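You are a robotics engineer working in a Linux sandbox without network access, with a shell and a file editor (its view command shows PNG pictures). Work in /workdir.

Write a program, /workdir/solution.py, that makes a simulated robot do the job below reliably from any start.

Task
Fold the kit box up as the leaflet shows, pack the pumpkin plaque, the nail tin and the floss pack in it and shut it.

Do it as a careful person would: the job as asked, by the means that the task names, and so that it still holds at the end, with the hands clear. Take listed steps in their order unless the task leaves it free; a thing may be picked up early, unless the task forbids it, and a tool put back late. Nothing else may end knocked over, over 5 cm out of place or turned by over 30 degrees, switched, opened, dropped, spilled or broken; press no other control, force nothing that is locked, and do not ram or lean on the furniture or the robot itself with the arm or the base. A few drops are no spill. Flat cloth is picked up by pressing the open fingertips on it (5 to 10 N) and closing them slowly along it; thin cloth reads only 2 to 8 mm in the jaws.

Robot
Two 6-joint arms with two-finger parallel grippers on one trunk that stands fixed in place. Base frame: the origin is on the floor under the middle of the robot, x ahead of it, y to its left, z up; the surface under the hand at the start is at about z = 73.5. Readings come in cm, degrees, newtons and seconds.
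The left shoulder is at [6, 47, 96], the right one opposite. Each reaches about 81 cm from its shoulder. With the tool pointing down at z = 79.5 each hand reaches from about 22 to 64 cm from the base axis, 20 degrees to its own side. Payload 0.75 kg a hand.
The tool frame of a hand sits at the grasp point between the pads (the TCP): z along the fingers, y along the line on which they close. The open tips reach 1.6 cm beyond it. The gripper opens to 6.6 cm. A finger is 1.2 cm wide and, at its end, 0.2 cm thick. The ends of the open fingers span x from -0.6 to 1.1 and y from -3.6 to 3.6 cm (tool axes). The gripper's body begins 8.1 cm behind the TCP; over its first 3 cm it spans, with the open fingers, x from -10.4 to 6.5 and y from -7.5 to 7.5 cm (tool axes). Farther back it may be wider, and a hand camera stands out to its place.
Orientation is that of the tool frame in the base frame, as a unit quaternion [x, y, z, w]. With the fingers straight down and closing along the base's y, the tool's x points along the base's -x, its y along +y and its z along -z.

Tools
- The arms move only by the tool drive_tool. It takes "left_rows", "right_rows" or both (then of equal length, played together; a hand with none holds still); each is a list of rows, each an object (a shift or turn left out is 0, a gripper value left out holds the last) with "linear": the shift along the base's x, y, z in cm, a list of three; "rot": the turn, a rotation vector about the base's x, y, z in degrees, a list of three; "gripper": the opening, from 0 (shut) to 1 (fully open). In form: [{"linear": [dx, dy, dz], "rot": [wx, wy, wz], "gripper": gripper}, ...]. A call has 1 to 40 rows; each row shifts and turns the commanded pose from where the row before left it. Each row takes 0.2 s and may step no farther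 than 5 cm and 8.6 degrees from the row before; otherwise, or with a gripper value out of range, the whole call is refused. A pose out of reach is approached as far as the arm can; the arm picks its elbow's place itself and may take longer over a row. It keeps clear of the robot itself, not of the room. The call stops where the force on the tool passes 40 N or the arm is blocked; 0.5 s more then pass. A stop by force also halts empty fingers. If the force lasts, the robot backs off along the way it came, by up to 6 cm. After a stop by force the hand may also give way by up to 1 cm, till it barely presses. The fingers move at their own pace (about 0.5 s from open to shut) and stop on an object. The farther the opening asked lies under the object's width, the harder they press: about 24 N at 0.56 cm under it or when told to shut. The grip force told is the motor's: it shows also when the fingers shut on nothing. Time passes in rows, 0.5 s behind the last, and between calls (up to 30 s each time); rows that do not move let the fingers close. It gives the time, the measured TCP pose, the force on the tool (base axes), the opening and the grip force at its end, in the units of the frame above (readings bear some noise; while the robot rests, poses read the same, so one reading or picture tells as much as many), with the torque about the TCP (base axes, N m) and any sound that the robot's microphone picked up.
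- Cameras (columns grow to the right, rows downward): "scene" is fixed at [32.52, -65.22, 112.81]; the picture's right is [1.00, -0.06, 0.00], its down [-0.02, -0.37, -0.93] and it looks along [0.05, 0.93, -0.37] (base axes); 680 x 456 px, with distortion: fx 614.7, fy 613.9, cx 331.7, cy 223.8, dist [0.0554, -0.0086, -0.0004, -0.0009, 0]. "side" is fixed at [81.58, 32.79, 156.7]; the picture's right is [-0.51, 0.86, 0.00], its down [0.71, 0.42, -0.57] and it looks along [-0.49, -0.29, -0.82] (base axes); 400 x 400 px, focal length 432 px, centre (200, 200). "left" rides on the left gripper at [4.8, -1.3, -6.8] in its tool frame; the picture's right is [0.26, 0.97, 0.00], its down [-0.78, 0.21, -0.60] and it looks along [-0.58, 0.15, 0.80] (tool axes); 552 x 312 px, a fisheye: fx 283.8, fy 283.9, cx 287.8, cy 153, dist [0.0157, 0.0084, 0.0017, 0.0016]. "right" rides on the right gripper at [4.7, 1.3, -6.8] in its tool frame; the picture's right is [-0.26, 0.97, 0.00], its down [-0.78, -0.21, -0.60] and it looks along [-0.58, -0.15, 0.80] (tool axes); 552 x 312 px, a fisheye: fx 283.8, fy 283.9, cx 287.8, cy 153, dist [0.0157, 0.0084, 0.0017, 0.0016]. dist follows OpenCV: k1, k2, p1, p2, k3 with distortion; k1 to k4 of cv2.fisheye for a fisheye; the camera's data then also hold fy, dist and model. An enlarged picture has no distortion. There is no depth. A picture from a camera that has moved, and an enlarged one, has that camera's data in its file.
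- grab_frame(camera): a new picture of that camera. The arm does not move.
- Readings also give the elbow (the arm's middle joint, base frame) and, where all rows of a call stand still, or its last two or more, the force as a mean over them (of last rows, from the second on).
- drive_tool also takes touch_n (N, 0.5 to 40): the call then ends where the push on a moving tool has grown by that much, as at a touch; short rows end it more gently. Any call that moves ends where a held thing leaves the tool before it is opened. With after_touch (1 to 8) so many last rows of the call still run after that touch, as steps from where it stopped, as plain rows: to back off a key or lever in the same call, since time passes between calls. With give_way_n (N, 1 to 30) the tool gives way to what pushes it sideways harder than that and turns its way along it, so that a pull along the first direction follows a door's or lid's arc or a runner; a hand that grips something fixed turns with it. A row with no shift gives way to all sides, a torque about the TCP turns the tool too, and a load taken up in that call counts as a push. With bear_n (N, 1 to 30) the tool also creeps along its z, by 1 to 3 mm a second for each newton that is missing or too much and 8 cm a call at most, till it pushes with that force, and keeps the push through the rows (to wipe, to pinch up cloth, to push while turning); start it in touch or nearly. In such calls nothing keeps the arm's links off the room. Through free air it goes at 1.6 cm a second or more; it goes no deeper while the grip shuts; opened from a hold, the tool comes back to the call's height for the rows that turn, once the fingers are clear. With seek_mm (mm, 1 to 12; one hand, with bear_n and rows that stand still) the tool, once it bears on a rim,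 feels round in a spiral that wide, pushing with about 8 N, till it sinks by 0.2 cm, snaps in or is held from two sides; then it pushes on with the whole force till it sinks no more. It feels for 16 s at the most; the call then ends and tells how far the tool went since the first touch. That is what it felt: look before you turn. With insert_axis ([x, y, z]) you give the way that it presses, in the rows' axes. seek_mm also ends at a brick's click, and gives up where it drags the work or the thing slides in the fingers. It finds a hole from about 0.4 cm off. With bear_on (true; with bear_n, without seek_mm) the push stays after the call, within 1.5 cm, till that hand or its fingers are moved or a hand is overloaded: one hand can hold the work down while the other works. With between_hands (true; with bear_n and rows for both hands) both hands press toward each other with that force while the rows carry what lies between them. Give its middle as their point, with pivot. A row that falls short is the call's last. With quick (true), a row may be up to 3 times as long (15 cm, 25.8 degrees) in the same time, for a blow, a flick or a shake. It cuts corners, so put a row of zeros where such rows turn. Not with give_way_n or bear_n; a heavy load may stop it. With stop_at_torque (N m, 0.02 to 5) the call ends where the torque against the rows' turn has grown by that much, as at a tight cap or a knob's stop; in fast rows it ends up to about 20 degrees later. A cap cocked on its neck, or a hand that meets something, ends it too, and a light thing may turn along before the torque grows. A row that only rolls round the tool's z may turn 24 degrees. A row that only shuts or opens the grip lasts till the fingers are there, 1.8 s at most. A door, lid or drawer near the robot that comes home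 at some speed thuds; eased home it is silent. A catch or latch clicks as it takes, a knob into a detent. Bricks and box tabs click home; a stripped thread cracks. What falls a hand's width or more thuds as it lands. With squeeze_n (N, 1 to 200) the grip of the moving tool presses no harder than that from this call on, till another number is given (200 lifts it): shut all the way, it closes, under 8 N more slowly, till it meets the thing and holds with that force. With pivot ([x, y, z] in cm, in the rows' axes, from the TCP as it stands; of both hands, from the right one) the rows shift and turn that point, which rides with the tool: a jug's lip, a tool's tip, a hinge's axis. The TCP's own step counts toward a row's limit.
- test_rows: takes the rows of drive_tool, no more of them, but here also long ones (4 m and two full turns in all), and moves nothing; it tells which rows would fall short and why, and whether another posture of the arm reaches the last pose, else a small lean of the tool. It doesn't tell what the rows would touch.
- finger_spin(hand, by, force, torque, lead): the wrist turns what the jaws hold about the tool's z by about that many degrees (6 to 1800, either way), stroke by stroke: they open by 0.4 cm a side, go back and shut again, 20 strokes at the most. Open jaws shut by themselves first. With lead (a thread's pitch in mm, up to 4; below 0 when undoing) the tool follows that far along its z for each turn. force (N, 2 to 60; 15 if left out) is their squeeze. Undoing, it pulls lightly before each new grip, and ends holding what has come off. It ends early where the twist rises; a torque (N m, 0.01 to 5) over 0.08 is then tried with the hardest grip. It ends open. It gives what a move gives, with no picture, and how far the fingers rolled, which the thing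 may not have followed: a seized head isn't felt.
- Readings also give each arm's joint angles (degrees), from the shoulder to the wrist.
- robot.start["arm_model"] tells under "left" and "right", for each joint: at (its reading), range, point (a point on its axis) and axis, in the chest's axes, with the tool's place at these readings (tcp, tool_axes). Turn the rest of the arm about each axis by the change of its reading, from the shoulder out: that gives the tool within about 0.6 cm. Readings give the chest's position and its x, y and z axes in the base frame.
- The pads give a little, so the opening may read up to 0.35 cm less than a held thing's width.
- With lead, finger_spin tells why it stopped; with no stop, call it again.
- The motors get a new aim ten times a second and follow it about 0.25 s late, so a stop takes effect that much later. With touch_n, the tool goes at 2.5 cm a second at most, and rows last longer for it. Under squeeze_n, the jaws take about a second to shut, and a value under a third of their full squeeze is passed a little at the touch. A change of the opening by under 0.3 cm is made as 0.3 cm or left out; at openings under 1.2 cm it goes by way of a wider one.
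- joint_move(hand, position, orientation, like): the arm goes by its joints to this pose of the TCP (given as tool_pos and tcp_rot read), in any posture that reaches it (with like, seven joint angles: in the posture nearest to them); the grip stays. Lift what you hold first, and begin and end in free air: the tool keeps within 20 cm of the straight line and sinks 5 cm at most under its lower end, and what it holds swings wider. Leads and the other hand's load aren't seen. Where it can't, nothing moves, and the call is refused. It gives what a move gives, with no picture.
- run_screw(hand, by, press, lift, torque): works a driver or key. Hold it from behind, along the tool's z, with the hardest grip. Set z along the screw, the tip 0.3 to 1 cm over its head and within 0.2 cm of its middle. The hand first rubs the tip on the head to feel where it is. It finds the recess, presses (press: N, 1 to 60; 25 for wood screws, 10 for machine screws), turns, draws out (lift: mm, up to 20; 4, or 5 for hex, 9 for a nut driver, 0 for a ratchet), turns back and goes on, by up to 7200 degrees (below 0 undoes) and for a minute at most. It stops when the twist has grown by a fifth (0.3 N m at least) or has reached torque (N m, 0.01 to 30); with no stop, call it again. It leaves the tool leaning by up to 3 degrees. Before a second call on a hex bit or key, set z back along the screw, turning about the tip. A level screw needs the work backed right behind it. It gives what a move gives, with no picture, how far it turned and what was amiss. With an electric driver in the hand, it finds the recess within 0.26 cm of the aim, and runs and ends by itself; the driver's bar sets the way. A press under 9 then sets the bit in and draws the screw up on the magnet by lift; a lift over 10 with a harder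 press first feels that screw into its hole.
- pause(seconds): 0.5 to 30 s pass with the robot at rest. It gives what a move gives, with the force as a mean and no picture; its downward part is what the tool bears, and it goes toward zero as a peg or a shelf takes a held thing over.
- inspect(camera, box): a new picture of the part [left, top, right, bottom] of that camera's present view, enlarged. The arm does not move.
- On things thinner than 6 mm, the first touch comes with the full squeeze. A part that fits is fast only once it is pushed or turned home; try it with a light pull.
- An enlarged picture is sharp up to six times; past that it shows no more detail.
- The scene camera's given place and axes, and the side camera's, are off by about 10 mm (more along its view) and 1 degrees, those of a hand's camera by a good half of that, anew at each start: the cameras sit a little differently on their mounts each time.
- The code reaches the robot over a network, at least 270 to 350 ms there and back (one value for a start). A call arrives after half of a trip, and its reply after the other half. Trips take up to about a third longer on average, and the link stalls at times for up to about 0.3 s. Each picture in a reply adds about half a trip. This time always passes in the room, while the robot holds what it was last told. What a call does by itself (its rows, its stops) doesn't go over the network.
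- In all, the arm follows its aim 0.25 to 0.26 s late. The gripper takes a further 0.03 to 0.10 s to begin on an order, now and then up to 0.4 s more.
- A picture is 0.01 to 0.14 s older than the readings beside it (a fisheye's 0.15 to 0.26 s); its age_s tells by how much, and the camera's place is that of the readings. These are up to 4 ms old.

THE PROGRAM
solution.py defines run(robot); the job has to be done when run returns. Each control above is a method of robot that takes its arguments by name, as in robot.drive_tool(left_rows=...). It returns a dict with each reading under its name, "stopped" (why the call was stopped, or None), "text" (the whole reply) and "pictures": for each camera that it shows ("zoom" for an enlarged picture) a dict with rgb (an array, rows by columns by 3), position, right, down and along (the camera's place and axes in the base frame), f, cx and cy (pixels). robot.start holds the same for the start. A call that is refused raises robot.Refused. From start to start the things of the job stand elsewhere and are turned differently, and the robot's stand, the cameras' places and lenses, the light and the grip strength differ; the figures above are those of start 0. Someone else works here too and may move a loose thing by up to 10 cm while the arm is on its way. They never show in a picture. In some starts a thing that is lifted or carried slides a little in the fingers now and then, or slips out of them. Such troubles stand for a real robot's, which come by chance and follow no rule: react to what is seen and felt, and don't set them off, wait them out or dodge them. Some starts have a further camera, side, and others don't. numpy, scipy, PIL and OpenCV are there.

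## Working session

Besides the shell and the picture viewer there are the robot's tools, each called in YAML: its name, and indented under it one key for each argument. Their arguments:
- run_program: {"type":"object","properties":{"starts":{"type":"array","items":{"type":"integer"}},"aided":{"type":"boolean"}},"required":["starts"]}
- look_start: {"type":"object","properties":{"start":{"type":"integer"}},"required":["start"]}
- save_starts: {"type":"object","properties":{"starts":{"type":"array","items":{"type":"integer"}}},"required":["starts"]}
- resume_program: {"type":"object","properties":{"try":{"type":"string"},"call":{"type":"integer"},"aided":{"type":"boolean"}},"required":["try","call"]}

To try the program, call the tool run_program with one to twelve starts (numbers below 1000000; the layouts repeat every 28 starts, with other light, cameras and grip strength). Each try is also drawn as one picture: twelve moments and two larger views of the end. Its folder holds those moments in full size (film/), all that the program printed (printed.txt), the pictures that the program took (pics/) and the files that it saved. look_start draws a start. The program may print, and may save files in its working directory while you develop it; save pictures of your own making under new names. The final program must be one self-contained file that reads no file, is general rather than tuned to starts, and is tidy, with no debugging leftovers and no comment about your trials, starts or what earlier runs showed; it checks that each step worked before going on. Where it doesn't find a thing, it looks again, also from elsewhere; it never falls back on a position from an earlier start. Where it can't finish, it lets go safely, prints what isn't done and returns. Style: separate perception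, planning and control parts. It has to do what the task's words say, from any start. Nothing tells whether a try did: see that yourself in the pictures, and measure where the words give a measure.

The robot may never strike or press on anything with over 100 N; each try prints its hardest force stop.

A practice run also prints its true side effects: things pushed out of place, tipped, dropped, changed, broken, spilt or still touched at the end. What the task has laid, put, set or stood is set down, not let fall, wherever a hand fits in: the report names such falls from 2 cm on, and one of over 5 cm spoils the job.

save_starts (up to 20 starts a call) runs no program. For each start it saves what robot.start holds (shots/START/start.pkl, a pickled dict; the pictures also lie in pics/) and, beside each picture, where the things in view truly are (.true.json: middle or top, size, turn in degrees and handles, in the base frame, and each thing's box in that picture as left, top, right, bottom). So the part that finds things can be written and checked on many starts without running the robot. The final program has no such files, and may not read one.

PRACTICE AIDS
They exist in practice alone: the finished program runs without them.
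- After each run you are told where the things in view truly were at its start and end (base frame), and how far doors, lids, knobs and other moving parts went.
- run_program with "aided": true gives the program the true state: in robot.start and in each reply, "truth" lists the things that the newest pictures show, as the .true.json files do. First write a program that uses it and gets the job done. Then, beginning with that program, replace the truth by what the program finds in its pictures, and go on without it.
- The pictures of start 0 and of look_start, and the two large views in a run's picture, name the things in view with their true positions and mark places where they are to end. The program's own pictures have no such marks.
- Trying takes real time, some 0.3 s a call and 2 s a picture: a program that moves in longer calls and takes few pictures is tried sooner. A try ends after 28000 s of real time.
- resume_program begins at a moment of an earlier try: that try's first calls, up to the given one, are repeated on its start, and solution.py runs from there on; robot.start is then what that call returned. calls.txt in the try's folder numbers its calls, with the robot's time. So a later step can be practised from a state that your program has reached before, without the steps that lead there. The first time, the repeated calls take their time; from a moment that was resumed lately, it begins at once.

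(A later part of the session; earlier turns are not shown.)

```bash
cd /workdir && awk '$1>=911 && $1<=967' runs/099_start90/log.txt | cut -c1-200; grep -n "def \|^[A-Z_]* = " src/f_strokes2.py; cat src/k_job.py
```

```text
911 left e [0.0 0.0 0.1] 0.83/404/99 0.71/586/99
911 TRACE back lid flap left wing right wing left back ear right back ear m3.1 m3.8
914    r [-0.1 1.6 4.9] F -3 -5 22 | 26 ? ? ? ? 92 97  | [0.1 -0.0 -0.0]
916    l [-0.1 32.2 1.9] F -2 -0 2 | ? -1 56 98 96 ? ?  | [0.1 -0.0 -0.0]
917    l [0.2 13.4 6.6] F -2 2 4 | 91 54 56 98 ? 93 97  | [0.1 -0.0 -0.0]
918    r [0.0 -3.2 8.5] F 3 1 -3 | 90 54 56 98 ? 93 97  | [0.1 -0.0 -0.0]
919    r [0.4 2.0 9.5] F -0 -7 -2 | 91 50 108 98 ? 94 97  | [0.3 -0.2 -0.0]
920    l [0.3 13.0 5.3] F -2 1 13 | 85 72 114 98 ? 89 89  | [0.1 -0.3 -2.0]
920    r [-0.5 1.8 5.8] F 2 -2 -2 | 85 72 114 98 ? 89 89  | [0.1 -0.3 -2.0]
921    r [0.9 1.7 8.8] F -1 -3 1 | 87 80 64 98 ? 89 89  | [0.4 0.3 -0.0]
922    l [0.3 13.5 4.2] F 1 -1 2 | 87 84 61 98 ? 89 89  | [0.4 0.3 -0.0]
923    r [0.1 2.5 5.4] F 1 1 14 | 88 92 -16 98 ? 90 90  | [0.4 0.3 -0.0]
924    l [0.2 13.4 10.2] F 0 0 -2 | 88 92 -16 98 96 90 ?  | [0.4 0.3 -0.0]
925    r [0.0 -6.1 11.9] F 2 2 -2 | 74 56 9 98 96 89 90  | [0.3 -0.0 -0.0]
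927 WITHDRAW Trouble('a move fell short: row 6 (row 6: joint 6 at its end (1 is at the shoulder); short by 0.5 cm and 5.0 degrees)')
930 route left [-0.9 -0.9 -0.6 -0.4 -0.2 0.1 0.3 0.5 0.7 1.0 1.2 1.4]
934 left ba=47/52 li=59/54 ^92 e [-0.0 -0.1 -0.4] 0.79/258/99 0.68/597/99 OFF fl56/9
938 left ba=52/52 li=54/54 ^92 e [0.1 0.1 -0.5] 0.73/204/99 0.71/459/99 OFF rbe97/90 fl56/9
943 right e [-0.1 0.1 -0.0] 0.81/318/99 0.76/549/99 OFF fl56/9
948 left e [-0.0 0.1 -0.3] 0.66/225/99 0.63/573/99 OFF fl56/9
948 TRACE back lid flap left wing right wing left back ear right back ear m3.4 m3.9
951    r [0.0 1.7 4.9] F -2 -4 22 | ? ? ? 98 96 89 90  | [0.0 0.1 -0.0]
953    l [0.1 20.7 2.8] F -1 1 2 | 51 54 ? ? ? 89 90  | [0.0 0.1 -0.0]
954    l [-0.1 13.4 6.1] F -3 2 2 | 84 66 9 ? 96 89 90  | [0.0 0.1 -0.0]
955    r [0.1 -2.9 8.5] F 3 2 -4 | 85 66 9 98 96 89 90  | [0.0 0.1 -0.0]
956    r [-1.2 3.6 10.0] F -2 -5 -0 | 84 66 -20 98 96 89 89  | [0.1 -0.0 -0.0]
957    l [0.0 13.2 4.5] F -1 2 8 | 86 80 -43 97 ? 89 89  | [0.1 0.1 -0.0]
957    r [-1.1 2.6 6.0] F 0 -2 1 | 86 80 -43 97 ? 89 89  | [0.1 0.1 -0.0]
958    r [1.3 1.2 8.2] F -4 -11 -0 | 87 83 -50 ? 95 89 89  | [0.8 0.6 3.0]
959    l [0.5 13.6 4.2] F -3 8 13 | 87 83 -50 ? 95 89 89  | [0.8 0.6 3.0]
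960    r [0.5 2.0 5.1] F -2 -5 15 | 87 88 -55 ? 95 89 89  | [0.6 0.7 2.0]
961    l [0.0 13.2 10.0] F 1 -0 -3 | 78 56 ? 96 95 89 90  | [0.6 0.8 3.0]
962    r [-0.1 -6.0 11.7] F 4 2 -3 | 77 56 -7 96 95 89 90  | [0.5 0.6 2.0]
967 left ba=51/51 li=52/53 ^92 e [0.0 0.1 0.1] 0.61/341/99 0.62/504/99 OFF rbe97/90 fl56/-6
5:def fingertip(flip, lean, y, z, ahead=0, down=0):
10:def fork(lean, y, z, ahead=0, down=0):
15:def pinning():
21:def creasing_front(angles, flip):
30:def on_front(front, top, inner, along):
36:def on_ridge(flip, z, down, ahead=4):
41:def raising_front(angles, flip):
59:def pushing_inner_wall():
70:RIDGE_HOLDS = ([[(5.8, 18)]] * 3 + [[(5.7, 18)], [(5.6, 18)], [(5.5, 20)], [(5.4, 25)]]
74:def face_grasp(name, angles, flip, tilt):
80:def leading(poses):
87:def hauling(poses):
92:def sliding(poses):
100:def gap_between(pose, other):
107:WING_GRIPS = (1, 38), (1, 50), (1, 24), (-1, 50)
110:def lifting_lid(wing, angles, flip, tilt):
123:def lid_finger(flip, lean, place, push):
131:def behind_lid(flip, back, lid, radius, lean, force=0):
138:def upon_lid(flip, lid, force):
142:def upon_flap(flip, lid, flap, force=0):
147:LOWERING = np.array([61, 63, 65, 65, 67, 69, 71, 71, 73, 75, 77, 77])
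151:def lowering_lid(back, lid, flip):
173:def guiding_flap(flap, flip):
175:    def tips(*states):
194:def grasps(item, yaws, leans):
205:def setting_down(item):
211:def toppling(pose, way):
221:def room_inside(item, pose):


class Job:
    """The steps of the job. Each looks at what it has achieved, and is tried again until its aim is met."""

    def __init__(self, robot):
        link = Link(robot)
        self.arms = {side: Arm(link, side) for side in SIGN}
        self.planner = Planner(self.arms)
        self.crew = Crew(link, self.arms, self.planner)
        self.lookout = Lookout(self.crew)
        self.locked, self.packed, self.shut = False, [], False

    @property
    def angles(self):
        return self.lookout.angles

    def attempt(self, action, *arguments):
        """Gives the action's result, or None once the hands are clear again if it went wrong."""
        self.lookout.fresh.clear()
        try:
            return action(*arguments)
        except Trouble:
            self.crew.withdraw()

    def observe(self, ranges, side='left', least_views=1):
        try:
            self.lookout.observe(ranges, side, least_views)
        except Trouble:
            self.crew.withdraw()
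            self.lookout.observe(ranges, side, least_views)

    def around(self, hinges, below, above):
        return {name: (max(self.angles[name] - below, -45 if name in EARS else -10), self.angles[name] + above)
                for name in hinges}

    def check(self, hinge):
        """Look at a hinge that may have moved, unless nothing has touched the box since the last look at it."""
        if (self.angles[hinge] > 20 or hinge in EARS) and hinge not in self.lookout.fresh:
            self.observe({**self.around(self.loose_side(hinge), 26, 10), **self.around([hinge], 48, 12)})

    def loose_side(self, hinge):
        return [PANELS[hinge].parent] if hinge in EARS and not self.locked else []

    def make_room(self, needs, wishes=(), berth=0, enough=0.7):
        """Move the box to where the hands can do what is needed, and it keeps so wide a berth of the items.

        If it has to be moved, the wishes are met too as far as they can be.
        """
        demands, wishes = Demands(needs, berth), Demands(wishes or needs)
        for _ in range(5):
            fitness = self.planner.fitness(self.lookout.box, demands)
            if fitness > enough:
                return
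            move = self.planner.moving(self.lookout.box, self.angles, demands, wishes)
            helps = move.fitness > fitness + 0.4 and self.planner.margins('left', [move.stroke], np.eye(4)) > -0.3
            fitness = move.fitness if helps else fitness
            if fitness < -0.7 and not berth and self.clear_way(demands, wishes, fitness):
                continue
            if not helps:
                break
            self.attempt(self.crew.perform, move.stroke, np.eye(4))
            self.lookout.box = move.way[-1]
            self.observe({})
        if self.planner.fitness(self.lookout.box, demands) < -2.5 and not berth:
            raise Trouble('there is no room to work on the box')

    def clear_way(self, demands, wishes, fitness):
        """Put aside the items that keep the box from a fitter place; gives whether there were any."""
        bare = self.planner.without_items()
        move = bare.moving(self.lookout.box, self.angles, demands, wishes)
        claimed = bare.claimed(move, self.angles, demands)
        covered = KDTree(apply(self.lookout.box, border_points(self.angles))[:, :2])
        items = [item for item, pose in self.planner.items.items() if move.fitness > fitness + 0.8
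                 and claimed.query(pose[:2, 3])[0] < ITEM_RADIUS < covered.query(pose[:2, 3])[0]]
        for item in items:
            self.attempt(self.haul, item, self.planner.relay(item, self.lookout.box, claimed))
        return bool(items)

    def choose(self, side, strokes):
        return self.planner.best(side, strokes, self.lookout.box)

    def sight_box(self, least_views=1):
        """The box's pose as each hand sees it."""
        self.observe({}, 'right', least_views)
        right = self.lookout.box
        self.observe({}, 'left', least_views)
        return {'left': self.lookout.box, 'right': right}

    def strokes_for(self, hinge, **angles):
        filling = ITEM_HEIGHT if self.packed else 0
        return [folding_stroke(hinge, {**self.angles, **angles}, flip, filling) for flip in FLIPS]

    def ease_of(self, hinge):
        return self.planner.margins('left', self.strokes_for(hinge), self.lookout.box).max()

    def coming_strokes(self, hinge):
        kin = next((group for group in (SIDES, EARS) if hinge in group), [hinge])
        return [('left', self.strokes_for(name, **{name: angle}))
                for name in kin for angle in (0, 45, 70) if angle > self.angles[name] - 22]

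    def bend(self, hinge, wanted, least, tries=12):
        """Fold a hinge stroke by stroke till it stays at the wanted angle, or gains no more beyond the least one."""
        self.check(hinge)
        for _ in range(tries):
            before = self.angles[hinge]
            if before >= wanted:
                return
            self.make_room([('left', self.strokes_for(hinge))], wishes=self.coming_strokes(hinge))
            stroke = self.choose('left', self.strokes_for(hinge))
            self.attempt(self.crew.perform, stroke, self.lookout.box)
            ranges = self.around(self.loose_side(hinge), 26, 10)
            ranges[hinge] = (before - 16 if before > 6 else before - 8, max(before, stroke.outcome, 18) + 22)
            self.angles[hinge] = stroke.outcome
            self.observe(ranges)
            if least <= self.angles[hinge] < before + 2:
                return
        if self.angles[hinge] < least:
            raise Trouble(f'the {hinge} does not stay folded')

    def front_needs(self):
        creased = {**self.angles, 'front': 32, 'inner': 45} if self.angles['front'] < 22 else self.angles
        needs = [('left', [pinning()]), ('left', [pushing_inner_wall()]),
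                 ('right', [raising_front(creased, flip) for flip in FLIPS])]
        return needs + [('right', [creasing_front(self.angles, flip) for flip in FLIPS])] * (creased is not self.angles)

    def work_front(self, action):
        needs = self.front_needs()
        self.make_room(needs, enough=1.0)
        boxes = self.sight_box()
        return self.attempt(action, self.choose(*needs[-1]), boxes)

    def lock_front(self):
        for tries_left in (3, 2, 1, 0):
            if self.angles['front'] >= 22:
                break
            if not tries_left:
                raise Trouble('the front wall does not take its crease')
            self.work_front(self.crew.crease_front)
            self.angles.update(front=32, inner=45)
            self.observe({'front': (0, 56), 'inner': (10, 66)})
        if self.work_front(self.crew.lock_front):
            self.angles.update(front=90, top=90, inner=90, **dict.fromkeys(SIDES + FRONT_EARS, 90))
            self.observe(self.around(['front'], 60, 4))
            self.locked = self.angles['front'] > 82
        if self.locked:
            self.angles['front'] = 90
            self.lookout.fixed.update(['front', 'top', 'inner'], SIDES, FRONT_EARS)
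        else:
            self.angles.update(front=45, top=0, inner=55)
            self.observe({'front': (0, 94), 'inner': (20, 140)})

    def fold_tray(self):
        for side in sorted(SIDES, key=self.ease_of, reverse=True):
            self.bend(side, 80, 70)
        self.bend('inner', 23, 16)
        for _ in range(4):
            for ear in EARS:
                side = PANELS[ear].parent
                self.bend(side, 66 if has_folded_ear(side, self.angles) else 78, 50, 3)
                self.bend(ear, 55, 50)
            for ear in FRONT_EARS:
                self.bend(ear, 86, 78)
            for side in SIDES:
                self.bend(side, 80, 60, 3)
            self.lock_front()
            if self.locked:
                return
        raise Trouble('the front wall does not lock')

    def tuck_back_ears(self):
        """An ear that leans out over the back wall keeps it from rising."""
        for ear in BACK_EARS:
            self.bend(ear, 86, 80)

    def fold_lid(self):
        for wanted, least in ((30, 30), (89, 85)):
            for wing in WINGS:
                self.bend(wing, wanted, least)
        self.bend('flap', 52, 44)

    def ready_lid(self):
        """Folding one part may push another one back: go over them all till none needs a stroke."""
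        for _ in range(3):
            self.fold_lid()
            if self.lookout.fresh.issuperset(WINGS):
                return

    def pack(self, item):
        for _ in range(12):
            if room_inside(item, inv(self.lookout.box) @ self.planner.items[item]) < -2:
                wishes = [('left', setting_down(other)) for other in ITEMS]
                self.make_room([('left', setting_down(item))], wishes, berth=8)
            set_down = self.attempt(self.haul, item, self.planner.haul(item, self.lookout.box))
            pose = inv(self.lookout.box) @ self.planner.items[item]
            if set_down and room_inside(item, pose) > 0 and norm((pose - item.slot)[:2, 3]) < 0.9:
                self.packed.append(item)
                del self.planner.items[item]
                return
        raise Trouble(f'the {item.name} does not get into the box')

    def haul(self, item, haul):
        """Carry an item, if it still lies where the haul was planned for; gives whether it was set down."""
        slot = inv(self.lookout.box) @ haul.goal
        if room_inside(item, slot) > -2:
            self.observe({}, haul.side)
            haul = haul._replace(goal=self.lookout.box @ slot)
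        if self.lookout.confirm(item, haul):
            source = self.planner.items[item]
            set_down = self.attempt(self.crew.carry, haul, source)
            self.planner.items[item] = self.lookout.search(item, *(haul.goal, source)[::1 if set_down else -1])
            return set_down

    def lid_needs(self, back, lid):
        return [('left', [lowering_lid(back, lid, flip) for flip in FLIPS]),
                ('right', [guiding_flap(self.angles['flap'], flip) for flip in FLIPS])]

    def lift_lid(self):
        self.tuck_back_ears()
        lifting = ('left', [lifting_lid(wing, self.angles, *grip) for wing in WINGS for grip in WING_GRIPS])
        (lowering, guiding), lid = self.lid_needs(30, 0), self.angles['lid']
        self.make_room([lifting, guiding], wishes=[lifting, lowering, guiding], enough=1.0)
        boxes = self.sight_box()
        self.attempt(self.crew.lift_lid, self.choose(*lifting), self.choose(*guiding), boxes)
        self.angles.update(back=30, lid=0)
        self.observe({'back': (0, 70), 'lid': (min(lid, -4), max(lid, 0) + 32)}, least_views=2)

    def lower_lid(self):
        lowering, guiding = self.lid_needs(self.angles['back'], self.angles['lid'])
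        if self.angles['back'] + self.angles['lid'] < 70:
            self.make_room([lowering, guiding])
        boxes = self.sight_box(least_views=2)
        self.attempt(self.crew.shut_lid, self.choose(*lowering), self.choose(*guiding), boxes)
        self.angles.update(back=90, lid=90)
        self.observe({'back': (20, 94), 'lid': (-45, 98)}, least_views=2)
        slope = self.angles['back'] + self.angles['lid']
        if slope > 135:
            self.angles.update(back=88, lid=slope - 88)
            self.observe({'lid': (40, 98)}, least_views=2)
            self.shut = self.angles['lid'] > 85
        else:
            self.angles.update(back=min(slope, 50), lid=max(slope - 50, 0))
            self.observe({'back': (20, 56), 'lid': (-45, 58)}, least_views=2)

    def shut_lid(self):
        for _ in range(8):
            back, lid = self.angles['back'], self.angles['lid']
            (self.lower_lid if back > 14 and back + lid > 22 and lid > -16 else self.lift_lid)()
            if self.shut:
                return
        raise Trouble('the lid does not stay shut')

    def set_up(self):
        for arm in self.arms.values():
            arm.resync()
        self.lookout.set_up()

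    def work(self):
        if not self.locked:
            self.fold_tray()
        self.tuck_back_ears()
        self.fold_lid()
        self.tuck_back_ears()
        for item in ITEMS:
            if item not in self.packed:
                self.pack(item)
        self.ready_lid()
        self.shut_lid()

    def left_undone(self):
        packing = [f'packing the {item.name}' for item in ITEMS if item not in self.packed]
        return ['folding the box'] * (not self.locked) + packing + ['shutting the box'] * (not self.shut)


def run(robot):
    job = Job(robot)
    try:
        job.set_up()
        job.work()
    except Trouble as trouble:
        job.crew.withdraw()
        print(f'Stopped: {trouble}. Not done: {", ".join(job.left_undone())}.')
    for side in SIGN:
        job.attempt(job.crew.park, side)
```

```bash
cd /workdir && cat src/i_crew.py; sed -n '140,200p' src/h_ctrl.py; awk '/^def lifting_lid|^def raising_lid|^# .*lid/{p=1} p' src/f_strokes2.py | head -120
```

```text
# ---------------------------------------------------------------- strokes carried out
def land(arm, stroke):
    arm.move(*stroke.entry, speed=1.5, rest=1, squeeze=200)
    arm.trim()
    first = stroke.work[0]
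    arm.bear(first._replace(push=0 * Z), first._replace(push=first.push / 2), speed=0.35)


def catch_edge(arm, crease, lean, press):
    """Rock the hand till its outer finger just touches the table, and take the flat card's edge with it."""
    def rock(by, tries, opening, force, done, rest=0):
        for n in range(1, tries + 1):
            arm.bear(crease.step(lean + n * by, opening, None, force), rest=rest)
            if done(arm.torque_about(crease.step(0, arm.opening()).at) @ crease.frame[:3, 1]):
                break
        return lean + n * by

    lean = rock(-0.6, 10, OPEN, 0.7 * press, lambda load: load > 0.4, rest=1) + 0.5
    lean = rock(0.3, 4, OPEN, press, lambda load: load < 0.2)
    arm.bear(crease.step(lean, 6.3, 5.2, press), rest=5, squeeze=4)
    lean = rock(-0.4, 6, 6.3, press, lambda load: load > 0.5) + 2.5
    arm.bear(crease.step(lean, 6.3, None, press), spin=1)
    arm.bear(crease.step(lean, 6.3, None, press), rest=3, squeeze=12)


def roll_up(arm, stroke):
    crease, press = stroke.tool, norm(stroke.work[0].push)
    if stroke.kind == 'scoop':
        catch_edge(arm, crease, -1.2, press)
    else:
        arm.bear(stroke.work[0])
        arm.bear(crease.step(0, 6.0, 5.2, press), rest=4, squeeze=12)
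    for lean in (5, 14, 24, 35, 46) if stroke.kind == 'scoop' else (14, 30, 46):
        arm.bear(crease.step(lean, arm.opening(), arm.opening() - 0.7, press), spin=2.5)
    arm.move(*crease.unwinding(46, arm.opening()))


def press_through(arm, stroke):
    pace = {'speed': 1.0, 'spin': 4.0} if stroke.kind == 'slide' else {}
    arm.bear(stroke.work[0])
    for n in range(1, len(stroke.work), 7):
        arm.bear(*stroke.work[n:n + 7], rest=1, **pace)
    arm.move(*stroke.back)


def lead(arm, stroke):
    arm.trim()
    arm.move(*stroke.entry, rest=1, speed=1.5)
    arm.move(stroke.work[0], rest=4, squeeze=15)
    if arm.opening() > 1:
        raise Trouble('the card was not grasped by its faces')
    arm.move(*stroke.work, rest=1, speed=1.5, spin=4.5)
    arm.move(*stroke.back)


class Crew:
    """Both arms. floor is the height over which a hand is clear of the box."""

    def __init__(self, link, arms, planner):
        self.link, self.arms, self.planner = link, arms, planner
        self.floor, self.parked = TABLE + 7.5, set()

    def travel(self, side, pose, opening=OPEN, beside=False, **options):
        """Take a hand to a pose; the other one gets out of the way first unless it is to work beside it."""
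        if not beside:
            self.park(*set(SIGN) - {side})
        self.parked.discard(side)
        self.arms[side].follow(self.planner.route(side, pose, self.floor), opening, **options)

    def park(self, side):
        if side not in self.parked:
            self.travel(side, frame(downward(), (27, -42 * SIGN[side], TABLE + TALLEST + 2)), beside=True)
            self.parked.add(side)

    def enter(self, side, stroke, base, beside=False):
        self.travel(side, base @ stroke.entry[0].pose, stroke.opening, beside)
        self.arms[side].base = base
        return self.arms[side]

    def back_out(self, arm, way):
        arm.base = np.eye(4)
        arm.restart(arm.told_pose())
        arm.move(Step(shifted(arm.aim(), 0.2 * way), OPEN if arm.opening() > 0.15 else None), rest=3)
        arm.move(Step(shifted(arm.aim(), np.clip(self.floor - lowest_point(arm.aim()), 1, 9) * way)), rest=1)
        arm.resync()

    def withdraw(self):
        """After a mishap: let go, back out along the fingers and find the arms' bearings again.

        Of two hands at work the upper one goes first, and gets out of the other's way.
        """
        working = sorted((arm for arm in self.arms.values() if arm.side not in self.parked),
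                         key=lambda arm: -arm.pose()[2, 3])
        for arm in working:
            for way in (-arm.pose()[:3, 2], Z, Z):
                with contextlib.suppress(Trouble):
                    self.back_out(arm, way)
                    if arm is not working[-1]:
                        self.park(arm.side)
                    break

    def perform(self, stroke, base):
        """A stroke of the left hand alone."""
        arm = self.enter('left', stroke, base)
        if stroke.kind == 'lead':
            return lead(arm, stroke)
        land(arm, stroke)
        (press_through if stroke.tool is None else roll_up)(arm, stroke)

    def begin_front(self, stroke, boxes):
        """The left hand pins the box while the right one does this stroke's work."""
        pin = pinning()
        left = self.enter('left', pin, boxes['left'])
        land(left, pin)
        left.bear(*pin.work)
        right = self.enter('right', stroke, boxes['right'], beside=True)
        right.move(*stroke.entry, rest=1, squeeze=200)
        right.trim()
        right.move(*stroke.work, speed=0.8, rest=1)
        return left, right

    def crease_front(self, creasing, boxes):
        left, right = self.begin_front(creasing, boxes)
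        right.move(*creasing.back)
        left.move(*pinning().back, *pinning().entry[:1])

    def lock_front(self, raising, boxes):
        """Gives whether the tabs were heard to click."""
        clicks, pushing = self.link.clicks, pushing_inner_wall()
        left, right = self.begin_front(raising, boxes)
        left.move(*pinning().back, *pushing.entry, rest=1)
        left.trim()
        for step, holds in zip(pushing.work, RIDGE_HOLDS):
            left.move(step, speed=0.6, rest=1)
            if self.link.clicks > clicks or left.lag(step)[1] > 2:
                break
            for hold in holds:
                right.bear(on_ridge(raising.tool, *hold), rest=2)
        left.move(*pushing.back[:2])
        if self.link.clicks > clicks:
            right.bear(on_ridge(raising.tool, 5.3, 26, 3), rest=2)
        left.move(*pushing.back[2:])
        right.move(*raising.back)
        return self.link.clicks > clicks

    def hold_ridge(self, guiding, boxes):
        right = self.enter('right', guiding, boxes['right'])
        right.trim()
        right.move(*guiding.work, speed=0.8, rest=1, squeeze=200)
        return right

    def lift_lid(self, lifting, guiding, boxes):
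        right = self.hold_ridge(guiding, boxes)
        left = self.enter('left', lifting, boxes['left'], beside=True)
        self.floor = TABLE + 24
        lead(left, lifting)
        right.move(*guiding.back)

    def shut_lid(self, lowering, guiding, boxes):
        right = self.hold_ridge(guiding, boxes)
        self.floor = TABLE + 24
        left = self.enter('left', lowering, boxes['left'], beside=True)
        left.move(*lowering.entry, rest=1, squeeze=200)
        left.trim()
        left.move(*lowering.tool.before, speed=1.0, rest=1)
        right.move(*guiding.tool.before[:4], speed=1.0, rest=1)
        right.move(*guiding.tool.before[4:], speed=0.6, rest=1)
        self.link.drive({left: lowering.tool.lowering, right: guiding.tool.lowering})
        right.move(*guiding.tool.after[:3], speed=1.0)
        left.move(*lowering.tool.after, speed=0.6, rest=1)
        right.move(*guiding.tool.after[3:], speed=0.6, rest=2)
        left.move(*lowering.back)
        right.move(*guiding.back)

    def carry(self, haul, source):
        """Take an item from its pose to the haul's goal; gives whether it got there. One on its edge is laid flat."""
        arm, width = self.arms[haul.side], haul.grasp.width
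        source, goal = source @ haul.grasp.pose, haul.goal @ haul.grasp.pose

        def holds():
            return arm.opening() > width - 1.3

        def lower(pose, opening=None):
            arm.move(Step(shifted(pose, 2.2 * Z), opening), rest=1, speed=1.5)
            arm.trim()
            arm.move(Step(pose), speed=0.5, rest=1, touch_n=14)

        def set_down(pose):
            arm.follow(self.planner.route(haul.side, shifted(pose, 6.3 * Z), TABLE + 6.7), None, carrying=True)
            if not holds():
                raise Trouble('the item slipped out')
            lower(pose)
            arm.move(Step(pose, arm.opening() + 0.9), rest=3)
            arm.move(Step(shifted(pose, ABOVE * Z)), speed=1.5)

        self.travel(haul.side, shifted(source, ABOVE * Z))
        lower(source, min(width + 1.8, OPEN))
        arm.move(Step(source, 0), rest=5, squeeze=10)
        if abs(arm.opening() - ITEM_HEIGHT) < 0.4:
            stroke = self.planner.without_items().best(haul.side, [toppling(source, way) for way in FLIPS], np.eye(4))
            return arm.move(*stroke.entry, *stroke.work, *stroke.back, speed=0.6, spin=3)
        if not holds():
            raise Trouble('the item was not grasped')
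        try:
            set_down(goal)
        except Trouble:
            if holds() and lowest_point(arm.pose()) > TABLE + 1.8:
                set_down(source)
            raise
        return True
                pose = frame(axes, first + part * (last - first) - axes @ step.at)
                way.append(step._replace(pose=pose, push=push + part * (step.push - push)))
            start, push = step.pose, step.push
        way += way[-1:] * rest
        if squeeze not in (None, self.squeeze):
            self.squeeze = options['squeeze_n'] = squeeze
        while way:
            way = way[self.link.drive({self: way[:40]}, **options):]

    def bear(self, *steps, **options):
        """Move while pressing down; what the force then reads beyond the push is eased in later steps."""
        self.move(*[step._replace(push=step.push + self.excess * Z) for step in steps], **options)
        self.excess = np.clip(self.excess + 0.6 * (self.force() + steps[-1].push)[2], -7, 7)

    def follow(self, route, opening, **options):
        """Go along a route in free air; the fingers take the opening once the hand has risen."""
        self.base = np.eye(4)
        risen = min(np.argmax(lowest_point(np.array(route)) > TABLE + 6), len(route) - 2)
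        self.move(*[Step(pose, opening if n > risen else None) for n, pose in enumerate(route)],
                  speed=3.2, spin=7, rest=1, **options)
# The left hand works from the lid's end of the box, the right one from its front.
def fingertip(flip, lean, y, z, ahead=0, down=0):
    """The shut right hand's end, y behind the front hinge, pushing toward the lid and down."""
    return Step(frame(downward(90 - 90 * flip, lean, 90), (0, y - 7.65, z)), 0, np.array([0, ahead, -down]))


def fork(lean, y, z, ahead=0, down=0):
    """Likewise the open left hand, with its fingers side by side and its camera under them."""
    return Step(frame(downward(-90, lean, 90), (0, y - 7.65, z)), OPEN, np.array([0, ahead, -down]))


def pinning():
    """The left hand holds the base down."""
    entry, back = ([fork(22, 8, z) for z in heights] for heights in ((ABOVE, 1.8), (0.4, 4)))
    return Stroke('pin', entry, [fork(22, 8, 0.4, 0, 22)], back)


def creasing_front(angles, flip):
    """The right hand gets under the inner wall as far as its root, and swings the front wall up once."""
    edge = -6 - 5 * cos(angles['inner'] - 12)
    entry = [fingertip(flip, -33, edge - 1.2, z) for z in (ABOVE, 1.8)]
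    work = [fingertip(flip, -33, *state) for state in ((edge - 1, 0.5), (-8, 0.5, 1), (-6.5, 0.55, 1.5))]
    work += [fingertip(flip, -33, *6.6 * ray(angle), *2 * ray(angle + 100) * (1, -1)) for angle in range(16, 83, 11)]
    return Stroke('front', entry, work, [fingertip(flip, -33, -8.5, 6), fingertip(flip, -33, -9, 11)])


def on_front(front, top, inner, along):
    """Where a fingertip touches the front wall from outside, so far up it and on over its top and the inner wall."""
    ways, parts = np.cumsum([front, top, inner]), np.clip(along - np.array([0, 5.31, 5.99]), 0, (5.31, 0.68, 5))
    return ray(ways) @ parts + 0.35 * ray(ways[parts > 0][-1] - 90)


def on_ridge(flip, z, down, ahead=4):
    """The back of the right hand's fingers lies across the top of the front wall."""
    return fingertip(flip, -60, 2.0, z, ahead, down)


def raising_front(angles, flip):
    """The right hand raises the front wall, rolls the inner wall over and presses on the ridge between them."""
    top, inner = angles['top'], angles['inner'] + 5
    along = 4.4 if top + inner > 75 else 8.2
    work = [fingertip(flip, -48, *on_front(front, top, inner, along), ahead)
            for front, ahead in np.linspace((angles['front'] - 14, 0), (89, 2), 6)]
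    if along < 5:
        work += [fingertip(flip, *state)
                 for state in ((-52, -0.4, 5.6, 2), (-57, 0.3, 6.3, 2, 2), (-60, 1.2, 6.2, 3, 6))]
    else:
        work += [fingertip(flip, lean, *on_front(89, top, angle, along), 2.5, 3)
                 for lean, angle in np.linspace((-48, inner), (-58, 90 - top), 4)[1:]]
    work += [on_ridge(flip, 6.0, 9, 3), on_ridge(flip, 5.8, 18)]
    entry = [Step(shifted(work[0].pose, shift), 0) for shift in ((0, -2, 5), (0, -1.2, 0))]
    back = [on_ridge(flip, 5.7, 0, 0), fingertip(flip, -60, 2, 8), fingertip(flip, -35, 0, 10.5)]
    return Stroke('front', entry, work, back, tool=flip)


def pushing_inner_wall():
    """The left hand comes over the rolled inner wall and pushes it home."""
    entry = [fork(22, 8, 4), fork(36, 8, 8), fork(40, 5, 7.7)]
    work = [fork(40, *state) for state in (
        (4.6, 4.8, 0, 2), (4.25, 3.7, -2, 4), (3.3, 2.7, -4, 4), (2.6, 2.2, -5, 3), (2.05, 1.95, -6, 3),
        (1.6, 1.8, -6, 3), (1.25, 1.7, -6, 2), (1.1, 1.7, -8, 2), (1.0, 1.7, -10, 2), (0.9, 1.7, -11, 2))]
    return Stroke('front', entry, work, [fork(40, 1.8, 1.7), fork(40, 4.2, 2.7), fork(32, 7, 9)])


# Heights and pushes of the right hand on the ridge after each of these steps. Toward the end it eases off in
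# between, so that tabs which stand on the floor short of their slots can slide on.
RIDGE_HOLDS = ([[(5.8, 18)]] * 3 + [[(5.7, 18)], [(5.6, 18)], [(5.5, 20)], [(5.4, 25)]]
               + [[(5.7, ease, 5), (5.3, 28)] for ease in (13, 11, 9)])


def face_grasp(name, angles, flip, tilt):
    """The hand's pose with a standing panel between its fingers, tilted about the line on which they close."""
    axes = turn(Z, tilt) @ turn(Y, -90) @ downward(-90 * flip)
    return panel_frames(angles)[name] @ PANELS[name].frame @ frame(axes, (2.1 - PANELS[name].depth) * X)


def leading(poses):
    """Takes a panel by its faces at the first pose, and lets go of it at the last."""
    entry = [Step(poses[0] @ frame(origin=-depth * Z), 3.2) for depth in (6, 3, 0)]
    back = [Step(poses[-1] @ frame(origin=-depth * Z), 3.2) for depth in (0, 0, 0, 7)]
    return Stroke('lead', entry, [Step(pose, 0) for pose in poses], back)


def hauling(poses):
    """Leads the box along, a little off the table so that it does not drag."""
    return leading(poses[:1] + [shifted(pose, 0.3 * Z) for pose in poses] + poses[-1:])


def sliding(poses):
    """Presses on the base at the first pose, and lifts off at the last."""
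    work = [Step(poses[0], OPEN, -14 * Z)] + [
        Step(after, OPEN, 14 * (0.3 * unit((after - before)[:3, 3]) - Z)) for before, after in zip(poses, poses[1:])]
    entry = [Step(shifted(poses[0], height * Z), OPEN) for height in (ABOVE, HOVER)]
    return Stroke('slide', entry, work, [Step(shifted(poses[-1], height * Z), OPEN) for height in (0, ABOVE)])


def gap_between(pose, other):
    """The room between two shut hands at these poses."""
    balls = hand_balls(0)
    apart = norm(apply(pose, balls[:, None, :3]) - apply(other, balls[:, :3]), axis=-1)
    return (apart - balls[:, None, 3] - balls[:, 3]).min()


WING_GRIPS = (1, 38), (1, 50), (1, 24), (-1, 50)


def lifting_lid(wing, angles, flip, tilt):
    """The left hand takes a wing by its faces and swings the lid up with it, which creases the back wall.

    It keeps clear of the right hand on the ridge. A lid that is bent backward is straightened on the way.
    """
    first, top = (angles['back'], angles['lid']), (92, max(0, -0.4 * angles['lid']))
    sign, holds = np.sign(PANELS[wing].hinge[0]), [guiding_flap(0, way).work[-1].pose for way in FLIPS]
    poses = [face_grasp(wing, {**angles, 'back': back, 'lid': lid}, sign * flip, sign * tilt)
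             for back, lid in np.r_[np.linspace(first, top, 19), np.linspace(top, (55, 0), 9)[1:]]]
    poses = [pose for pose in poses if all(gap_between(pose, hold) > 0.8 for hold in holds)]
    return leading(poses).swinging('back', angles, 92)


def lid_finger(flip, lean, place, push):
```

```bash
cd /workdir && sed -n 123,192p src/f_strokes2.py; cat tools/lidstat.py; python3 tools/lidstat.py 099 | cut -c1-250; cat /tmp/o0 /tmp/o1
```

```text
def lid_finger(flip, lean, place, push):
    """The left hand, with one finger's end at this place (y, z); the other one backs the wall up."""
    place = place[0], max(place[1], 2)
    opening = np.clip((place[1] - 1.5) / sin(lean), 1.5, 6.4)
    axes, at = downward(90 - 90 * flip, lean, 90), -opening / 2 * flip * Y
    return Step(frame(axes, np.r_[0, place] - axes @ at), opening, np.r_[0, push], at)


def behind_lid(flip, back, lid, radius, lean, force=0):
    outward = ray(270 - back - lid)
    gap = 0.25 + max(0, (14.25 - radius) * np.tan(np.radians(114 - back - lid - lean)))
    place = (7.65, 0) + 5.3 * ray(180 - back) + radius * ray(180 - back - lid) + gap * outward
    return lid_finger(flip, lean, place, -force * (outward if back + lid < 140 else ray(90)))


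def upon_lid(flip, lid, force):
    return lid_finger(flip, 39, (3.0, 5.3 + (4.65 * cos(lid) + 0.25) / sin(lid)), (0, -force))


def upon_flap(flip, lid, flap, force=0):
    _, y, z = apply(panel_frames({**FLAT, 'back': 90, 'lid': lid, 'flap': flap})['flap'], (0, 30, -0.35))
    return fingertip(flip, -55, y + 7.65, z, *(force * ray(lid + flap)))


LOWERING = np.array([61, 63, 65, 65, 67, 69, 71, 71, 73, 75, 77, 77])
LidSteps = namedtuple('LidSteps', 'before lowering after')


def lowering_lid(back, lid, flip):
    """The left hand pushes the lid over from these angles and lowers it.

    The wings pass the back ears only if the wall is up before the lid bends, so a creased lid is pushed at its root.
    """
    lid = min(lid, 50)
    if lid < 20:
        first = back - 5, lid, np.interp(back + lid, (45, 100), (11, 6)), 48
        states = [(40, 0, 11, 48), (60, 0, 10, 45), (80, 2, 8, 45), (90, 14, 6, 42, 3), (90, 35, 5.6, 40, 2)]
    else:
        first = back - 8, lid, 0.6, 48
        states = [(60, 0, 0.6, 47, 2), (75, 0, 0.6, 43, 3), (90, 0, 0.7, 37, 4), (90, 45, 3, 37, 3)]
    states += [(90, 50, 5.6, 39, 2), (90, 58, 5.6, 39, 3)]
    states = [first] + [(state[0], max(state[1], lid), *state[2:]) for state in states if state[0] > min(back, 85)]
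    before = [behind_lid(flip, *state) for state in states] + [upon_lid(flip, 59, 3)]
    steps = LidSteps(before, [upon_lid(flip, angle + 2, 6) for angle in LOWERING], [upon_lid(flip, 84, 6)])
    entry = [Step(shifted(before[0].pose @ frame(origin=-depth * Z), rise * Z), before[0].opening)
             for depth, rise in ((5.5, 7), (5.5, 0), (0, 0))]
    back = [upon_lid(flip, 84, 0), Step(shifted(steps.after[0].pose, 6 * Z))]
    return Stroke('lid', entry, before + steps.after, back, tool=steps)


def guiding_flap(flap, flip):
    """The right hand holds the box by its ridge, then leads the flap in behind it, and presses the lid flush."""
    def tips(*states):
        return [fingertip(flip, *state) for state in states]

    before = tips((-50, 2, 5.4), (-50, 1.0, 5.9), (-55, -1.2, 6.5), (-55, -3, 8.8))
    before += [upon_flap(flip, 59, min(flap, 80) + gain) for gain in (-20, 0)]
    before += [upon_flap(flip, 59, angle, 5) for angle in (85, 100, 114)]
    lowering = [upon_flap(flip, lid, np.interp(lid, (71, 77), (114, 106)), 5) for lid in LOWERING]
    after = tips((-55, 0, 6.6), (-55, -1, 8), (-54, 2.5, 9))
    after += tips((-54, 2.6, 7), (-54, 2.6, 5.5, 0, 5), (-54, 2.6, 5.3, 0, 12))
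    hold = tips((-50, 1.8, 6.3), (-50, 2.0, 5.4, 0, 6), (-50, 2.0, 5.1, 1, 20))
    return Stroke('lid', tips((-50, 0.5, 9)), hold, tips((-52, 2.2, 5.7), (-50, 1.0, 7.5), (-40, -6, 12)),
                  tool=LidSteps(before, lowering, after))


# ---------------------------------------------------------------- grasps of an item
Grasp = namedtuple('Grasp', 'pose width')
Haul = namedtuple('Haul', 'margin side grasp goal')

import glob,re,sys
for f in sorted(glob.glob(f'runs/{sys.argv[1]}_*/log.txt')):
    L=open(f).read().split('\n')
    for i,l in enumerate(L):
        if 'TRACE back' in l and len(L)>i+12 and ' r [' in L[i+4] and ' r [' in L[i+5]:
            e=[re.search(r'e (\[.*?\]) (.*?)( OFF|$)',x) for x in L[i-2:i]]
            g=lambda k:' '.join(L[i+k].split('|')[1].split()[:3]) if '|' in L[i+k] else L[i+k][:20]
            print(f[6:-8].replace('start',''),e[0] and e[0][1],e[0] and e[0][2][-11:-3],e[1] and e[1][1],'|',g(4),'|',g(5),'|',g(7),'|',g(9),'|',g(10))
99_104 [0.1 0.1 0.1] 0.77/466 [0.1 0.1 -0.1] | 90 58 65 | 90 60 122 | 87 82 120 | 87 89 90 | 88 94 86
99_79 [-0.0 0.0 -0.3] 0.73/437 [0.0 -0.1 -0.3] | 90 55 64 | 91 53 106 | 86 80 129 | 87 87 91 | 88 94 86
99_80 [-0.0 -0.0 -0.6] 0.80/514 [0.0 -0.0 -0.6] | 91 58 63 | 90 61 125 | 87 82 127 | 87 88 91 | 88 93 86
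99_84 [-0.0 0.0 -1.0] 0.79/694 [0.0 -0.1 -0.6] | 91 58 65 | 90 59 126 | 87 81 121 | 88 90 89 | 88 94 86
99_90 [-0.2 0.3 -0.0] 0.69/561 [0.0 0.0 0.1] | 90 54 56 | 91 50 108 | 85 72 114 | 87 84 61 | 88 92 -16
99_90 [-0.1 0.1 -0.0] 0.76/549 [-0.0 0.1 -0.3] | 85 66 9 | 84 66 -20 | 86 80 -43 | 87 83 -50 | 87 88 -55
99_90 [-0.3 0.2 0.1] 0.70/546 [-0.2 -0.0 -0.1] | 85 65 -6 | 85 65 -21 | 86 78 -32 | 87 82 -50 | 87 88 -57
99_90 [-0.3 0.2 0.6] 0.69/562 [-0.2 -0.0 0.3] | 86 63 -7 | 85 64 -20 | 86 78 -39 | 87 81 -48 | 87 86 -51
99_90 [-0.3 0.2 -0.5] 0.71/577 [-0.2 -0.1 -0.5] | 85 64 -7 | 84 64 -17 | 86 78 -36 | 87 81 -48 | 87 85 -46
99_97 [-0.0 0.1 0.5] 0.75/529 [0.0 0.1 0.4] | 91 55 64 | 90 57 124 | 86 80 120 | 87 87 91 | 89 93 87
99_98 [0.1 -0.2 -0.7] 0.75/523 [-0.0 0.0 -0.7] | 91 57 64 | 90 58 125 | 87 82 118 | 87 88 90 | 88 94 86
99_99 [-0.1 0.2 -0.6] 0.69/435 [-0.0 -0.0 -0.4] | 90 57 57 | 91 51 108 | 86 79 123 | 87 86 92 | 88 95 85
099_start99 [33.  15.2 72.6] .99 1 1 1 1 1 .99 .99 1 .96 1 1 .99
099_start98 [ 26.9   7.8 -10.7] .96 1 1 1 1 .99 1 1! .92 1 .99 1 .88 .99
  ERR IndexError('pop from empty list')
099_start92 [28.3  8.8 44.3] .93 .47! .99 .48! 1 .50! .99 .52! .98 .51! 1 .51!
```

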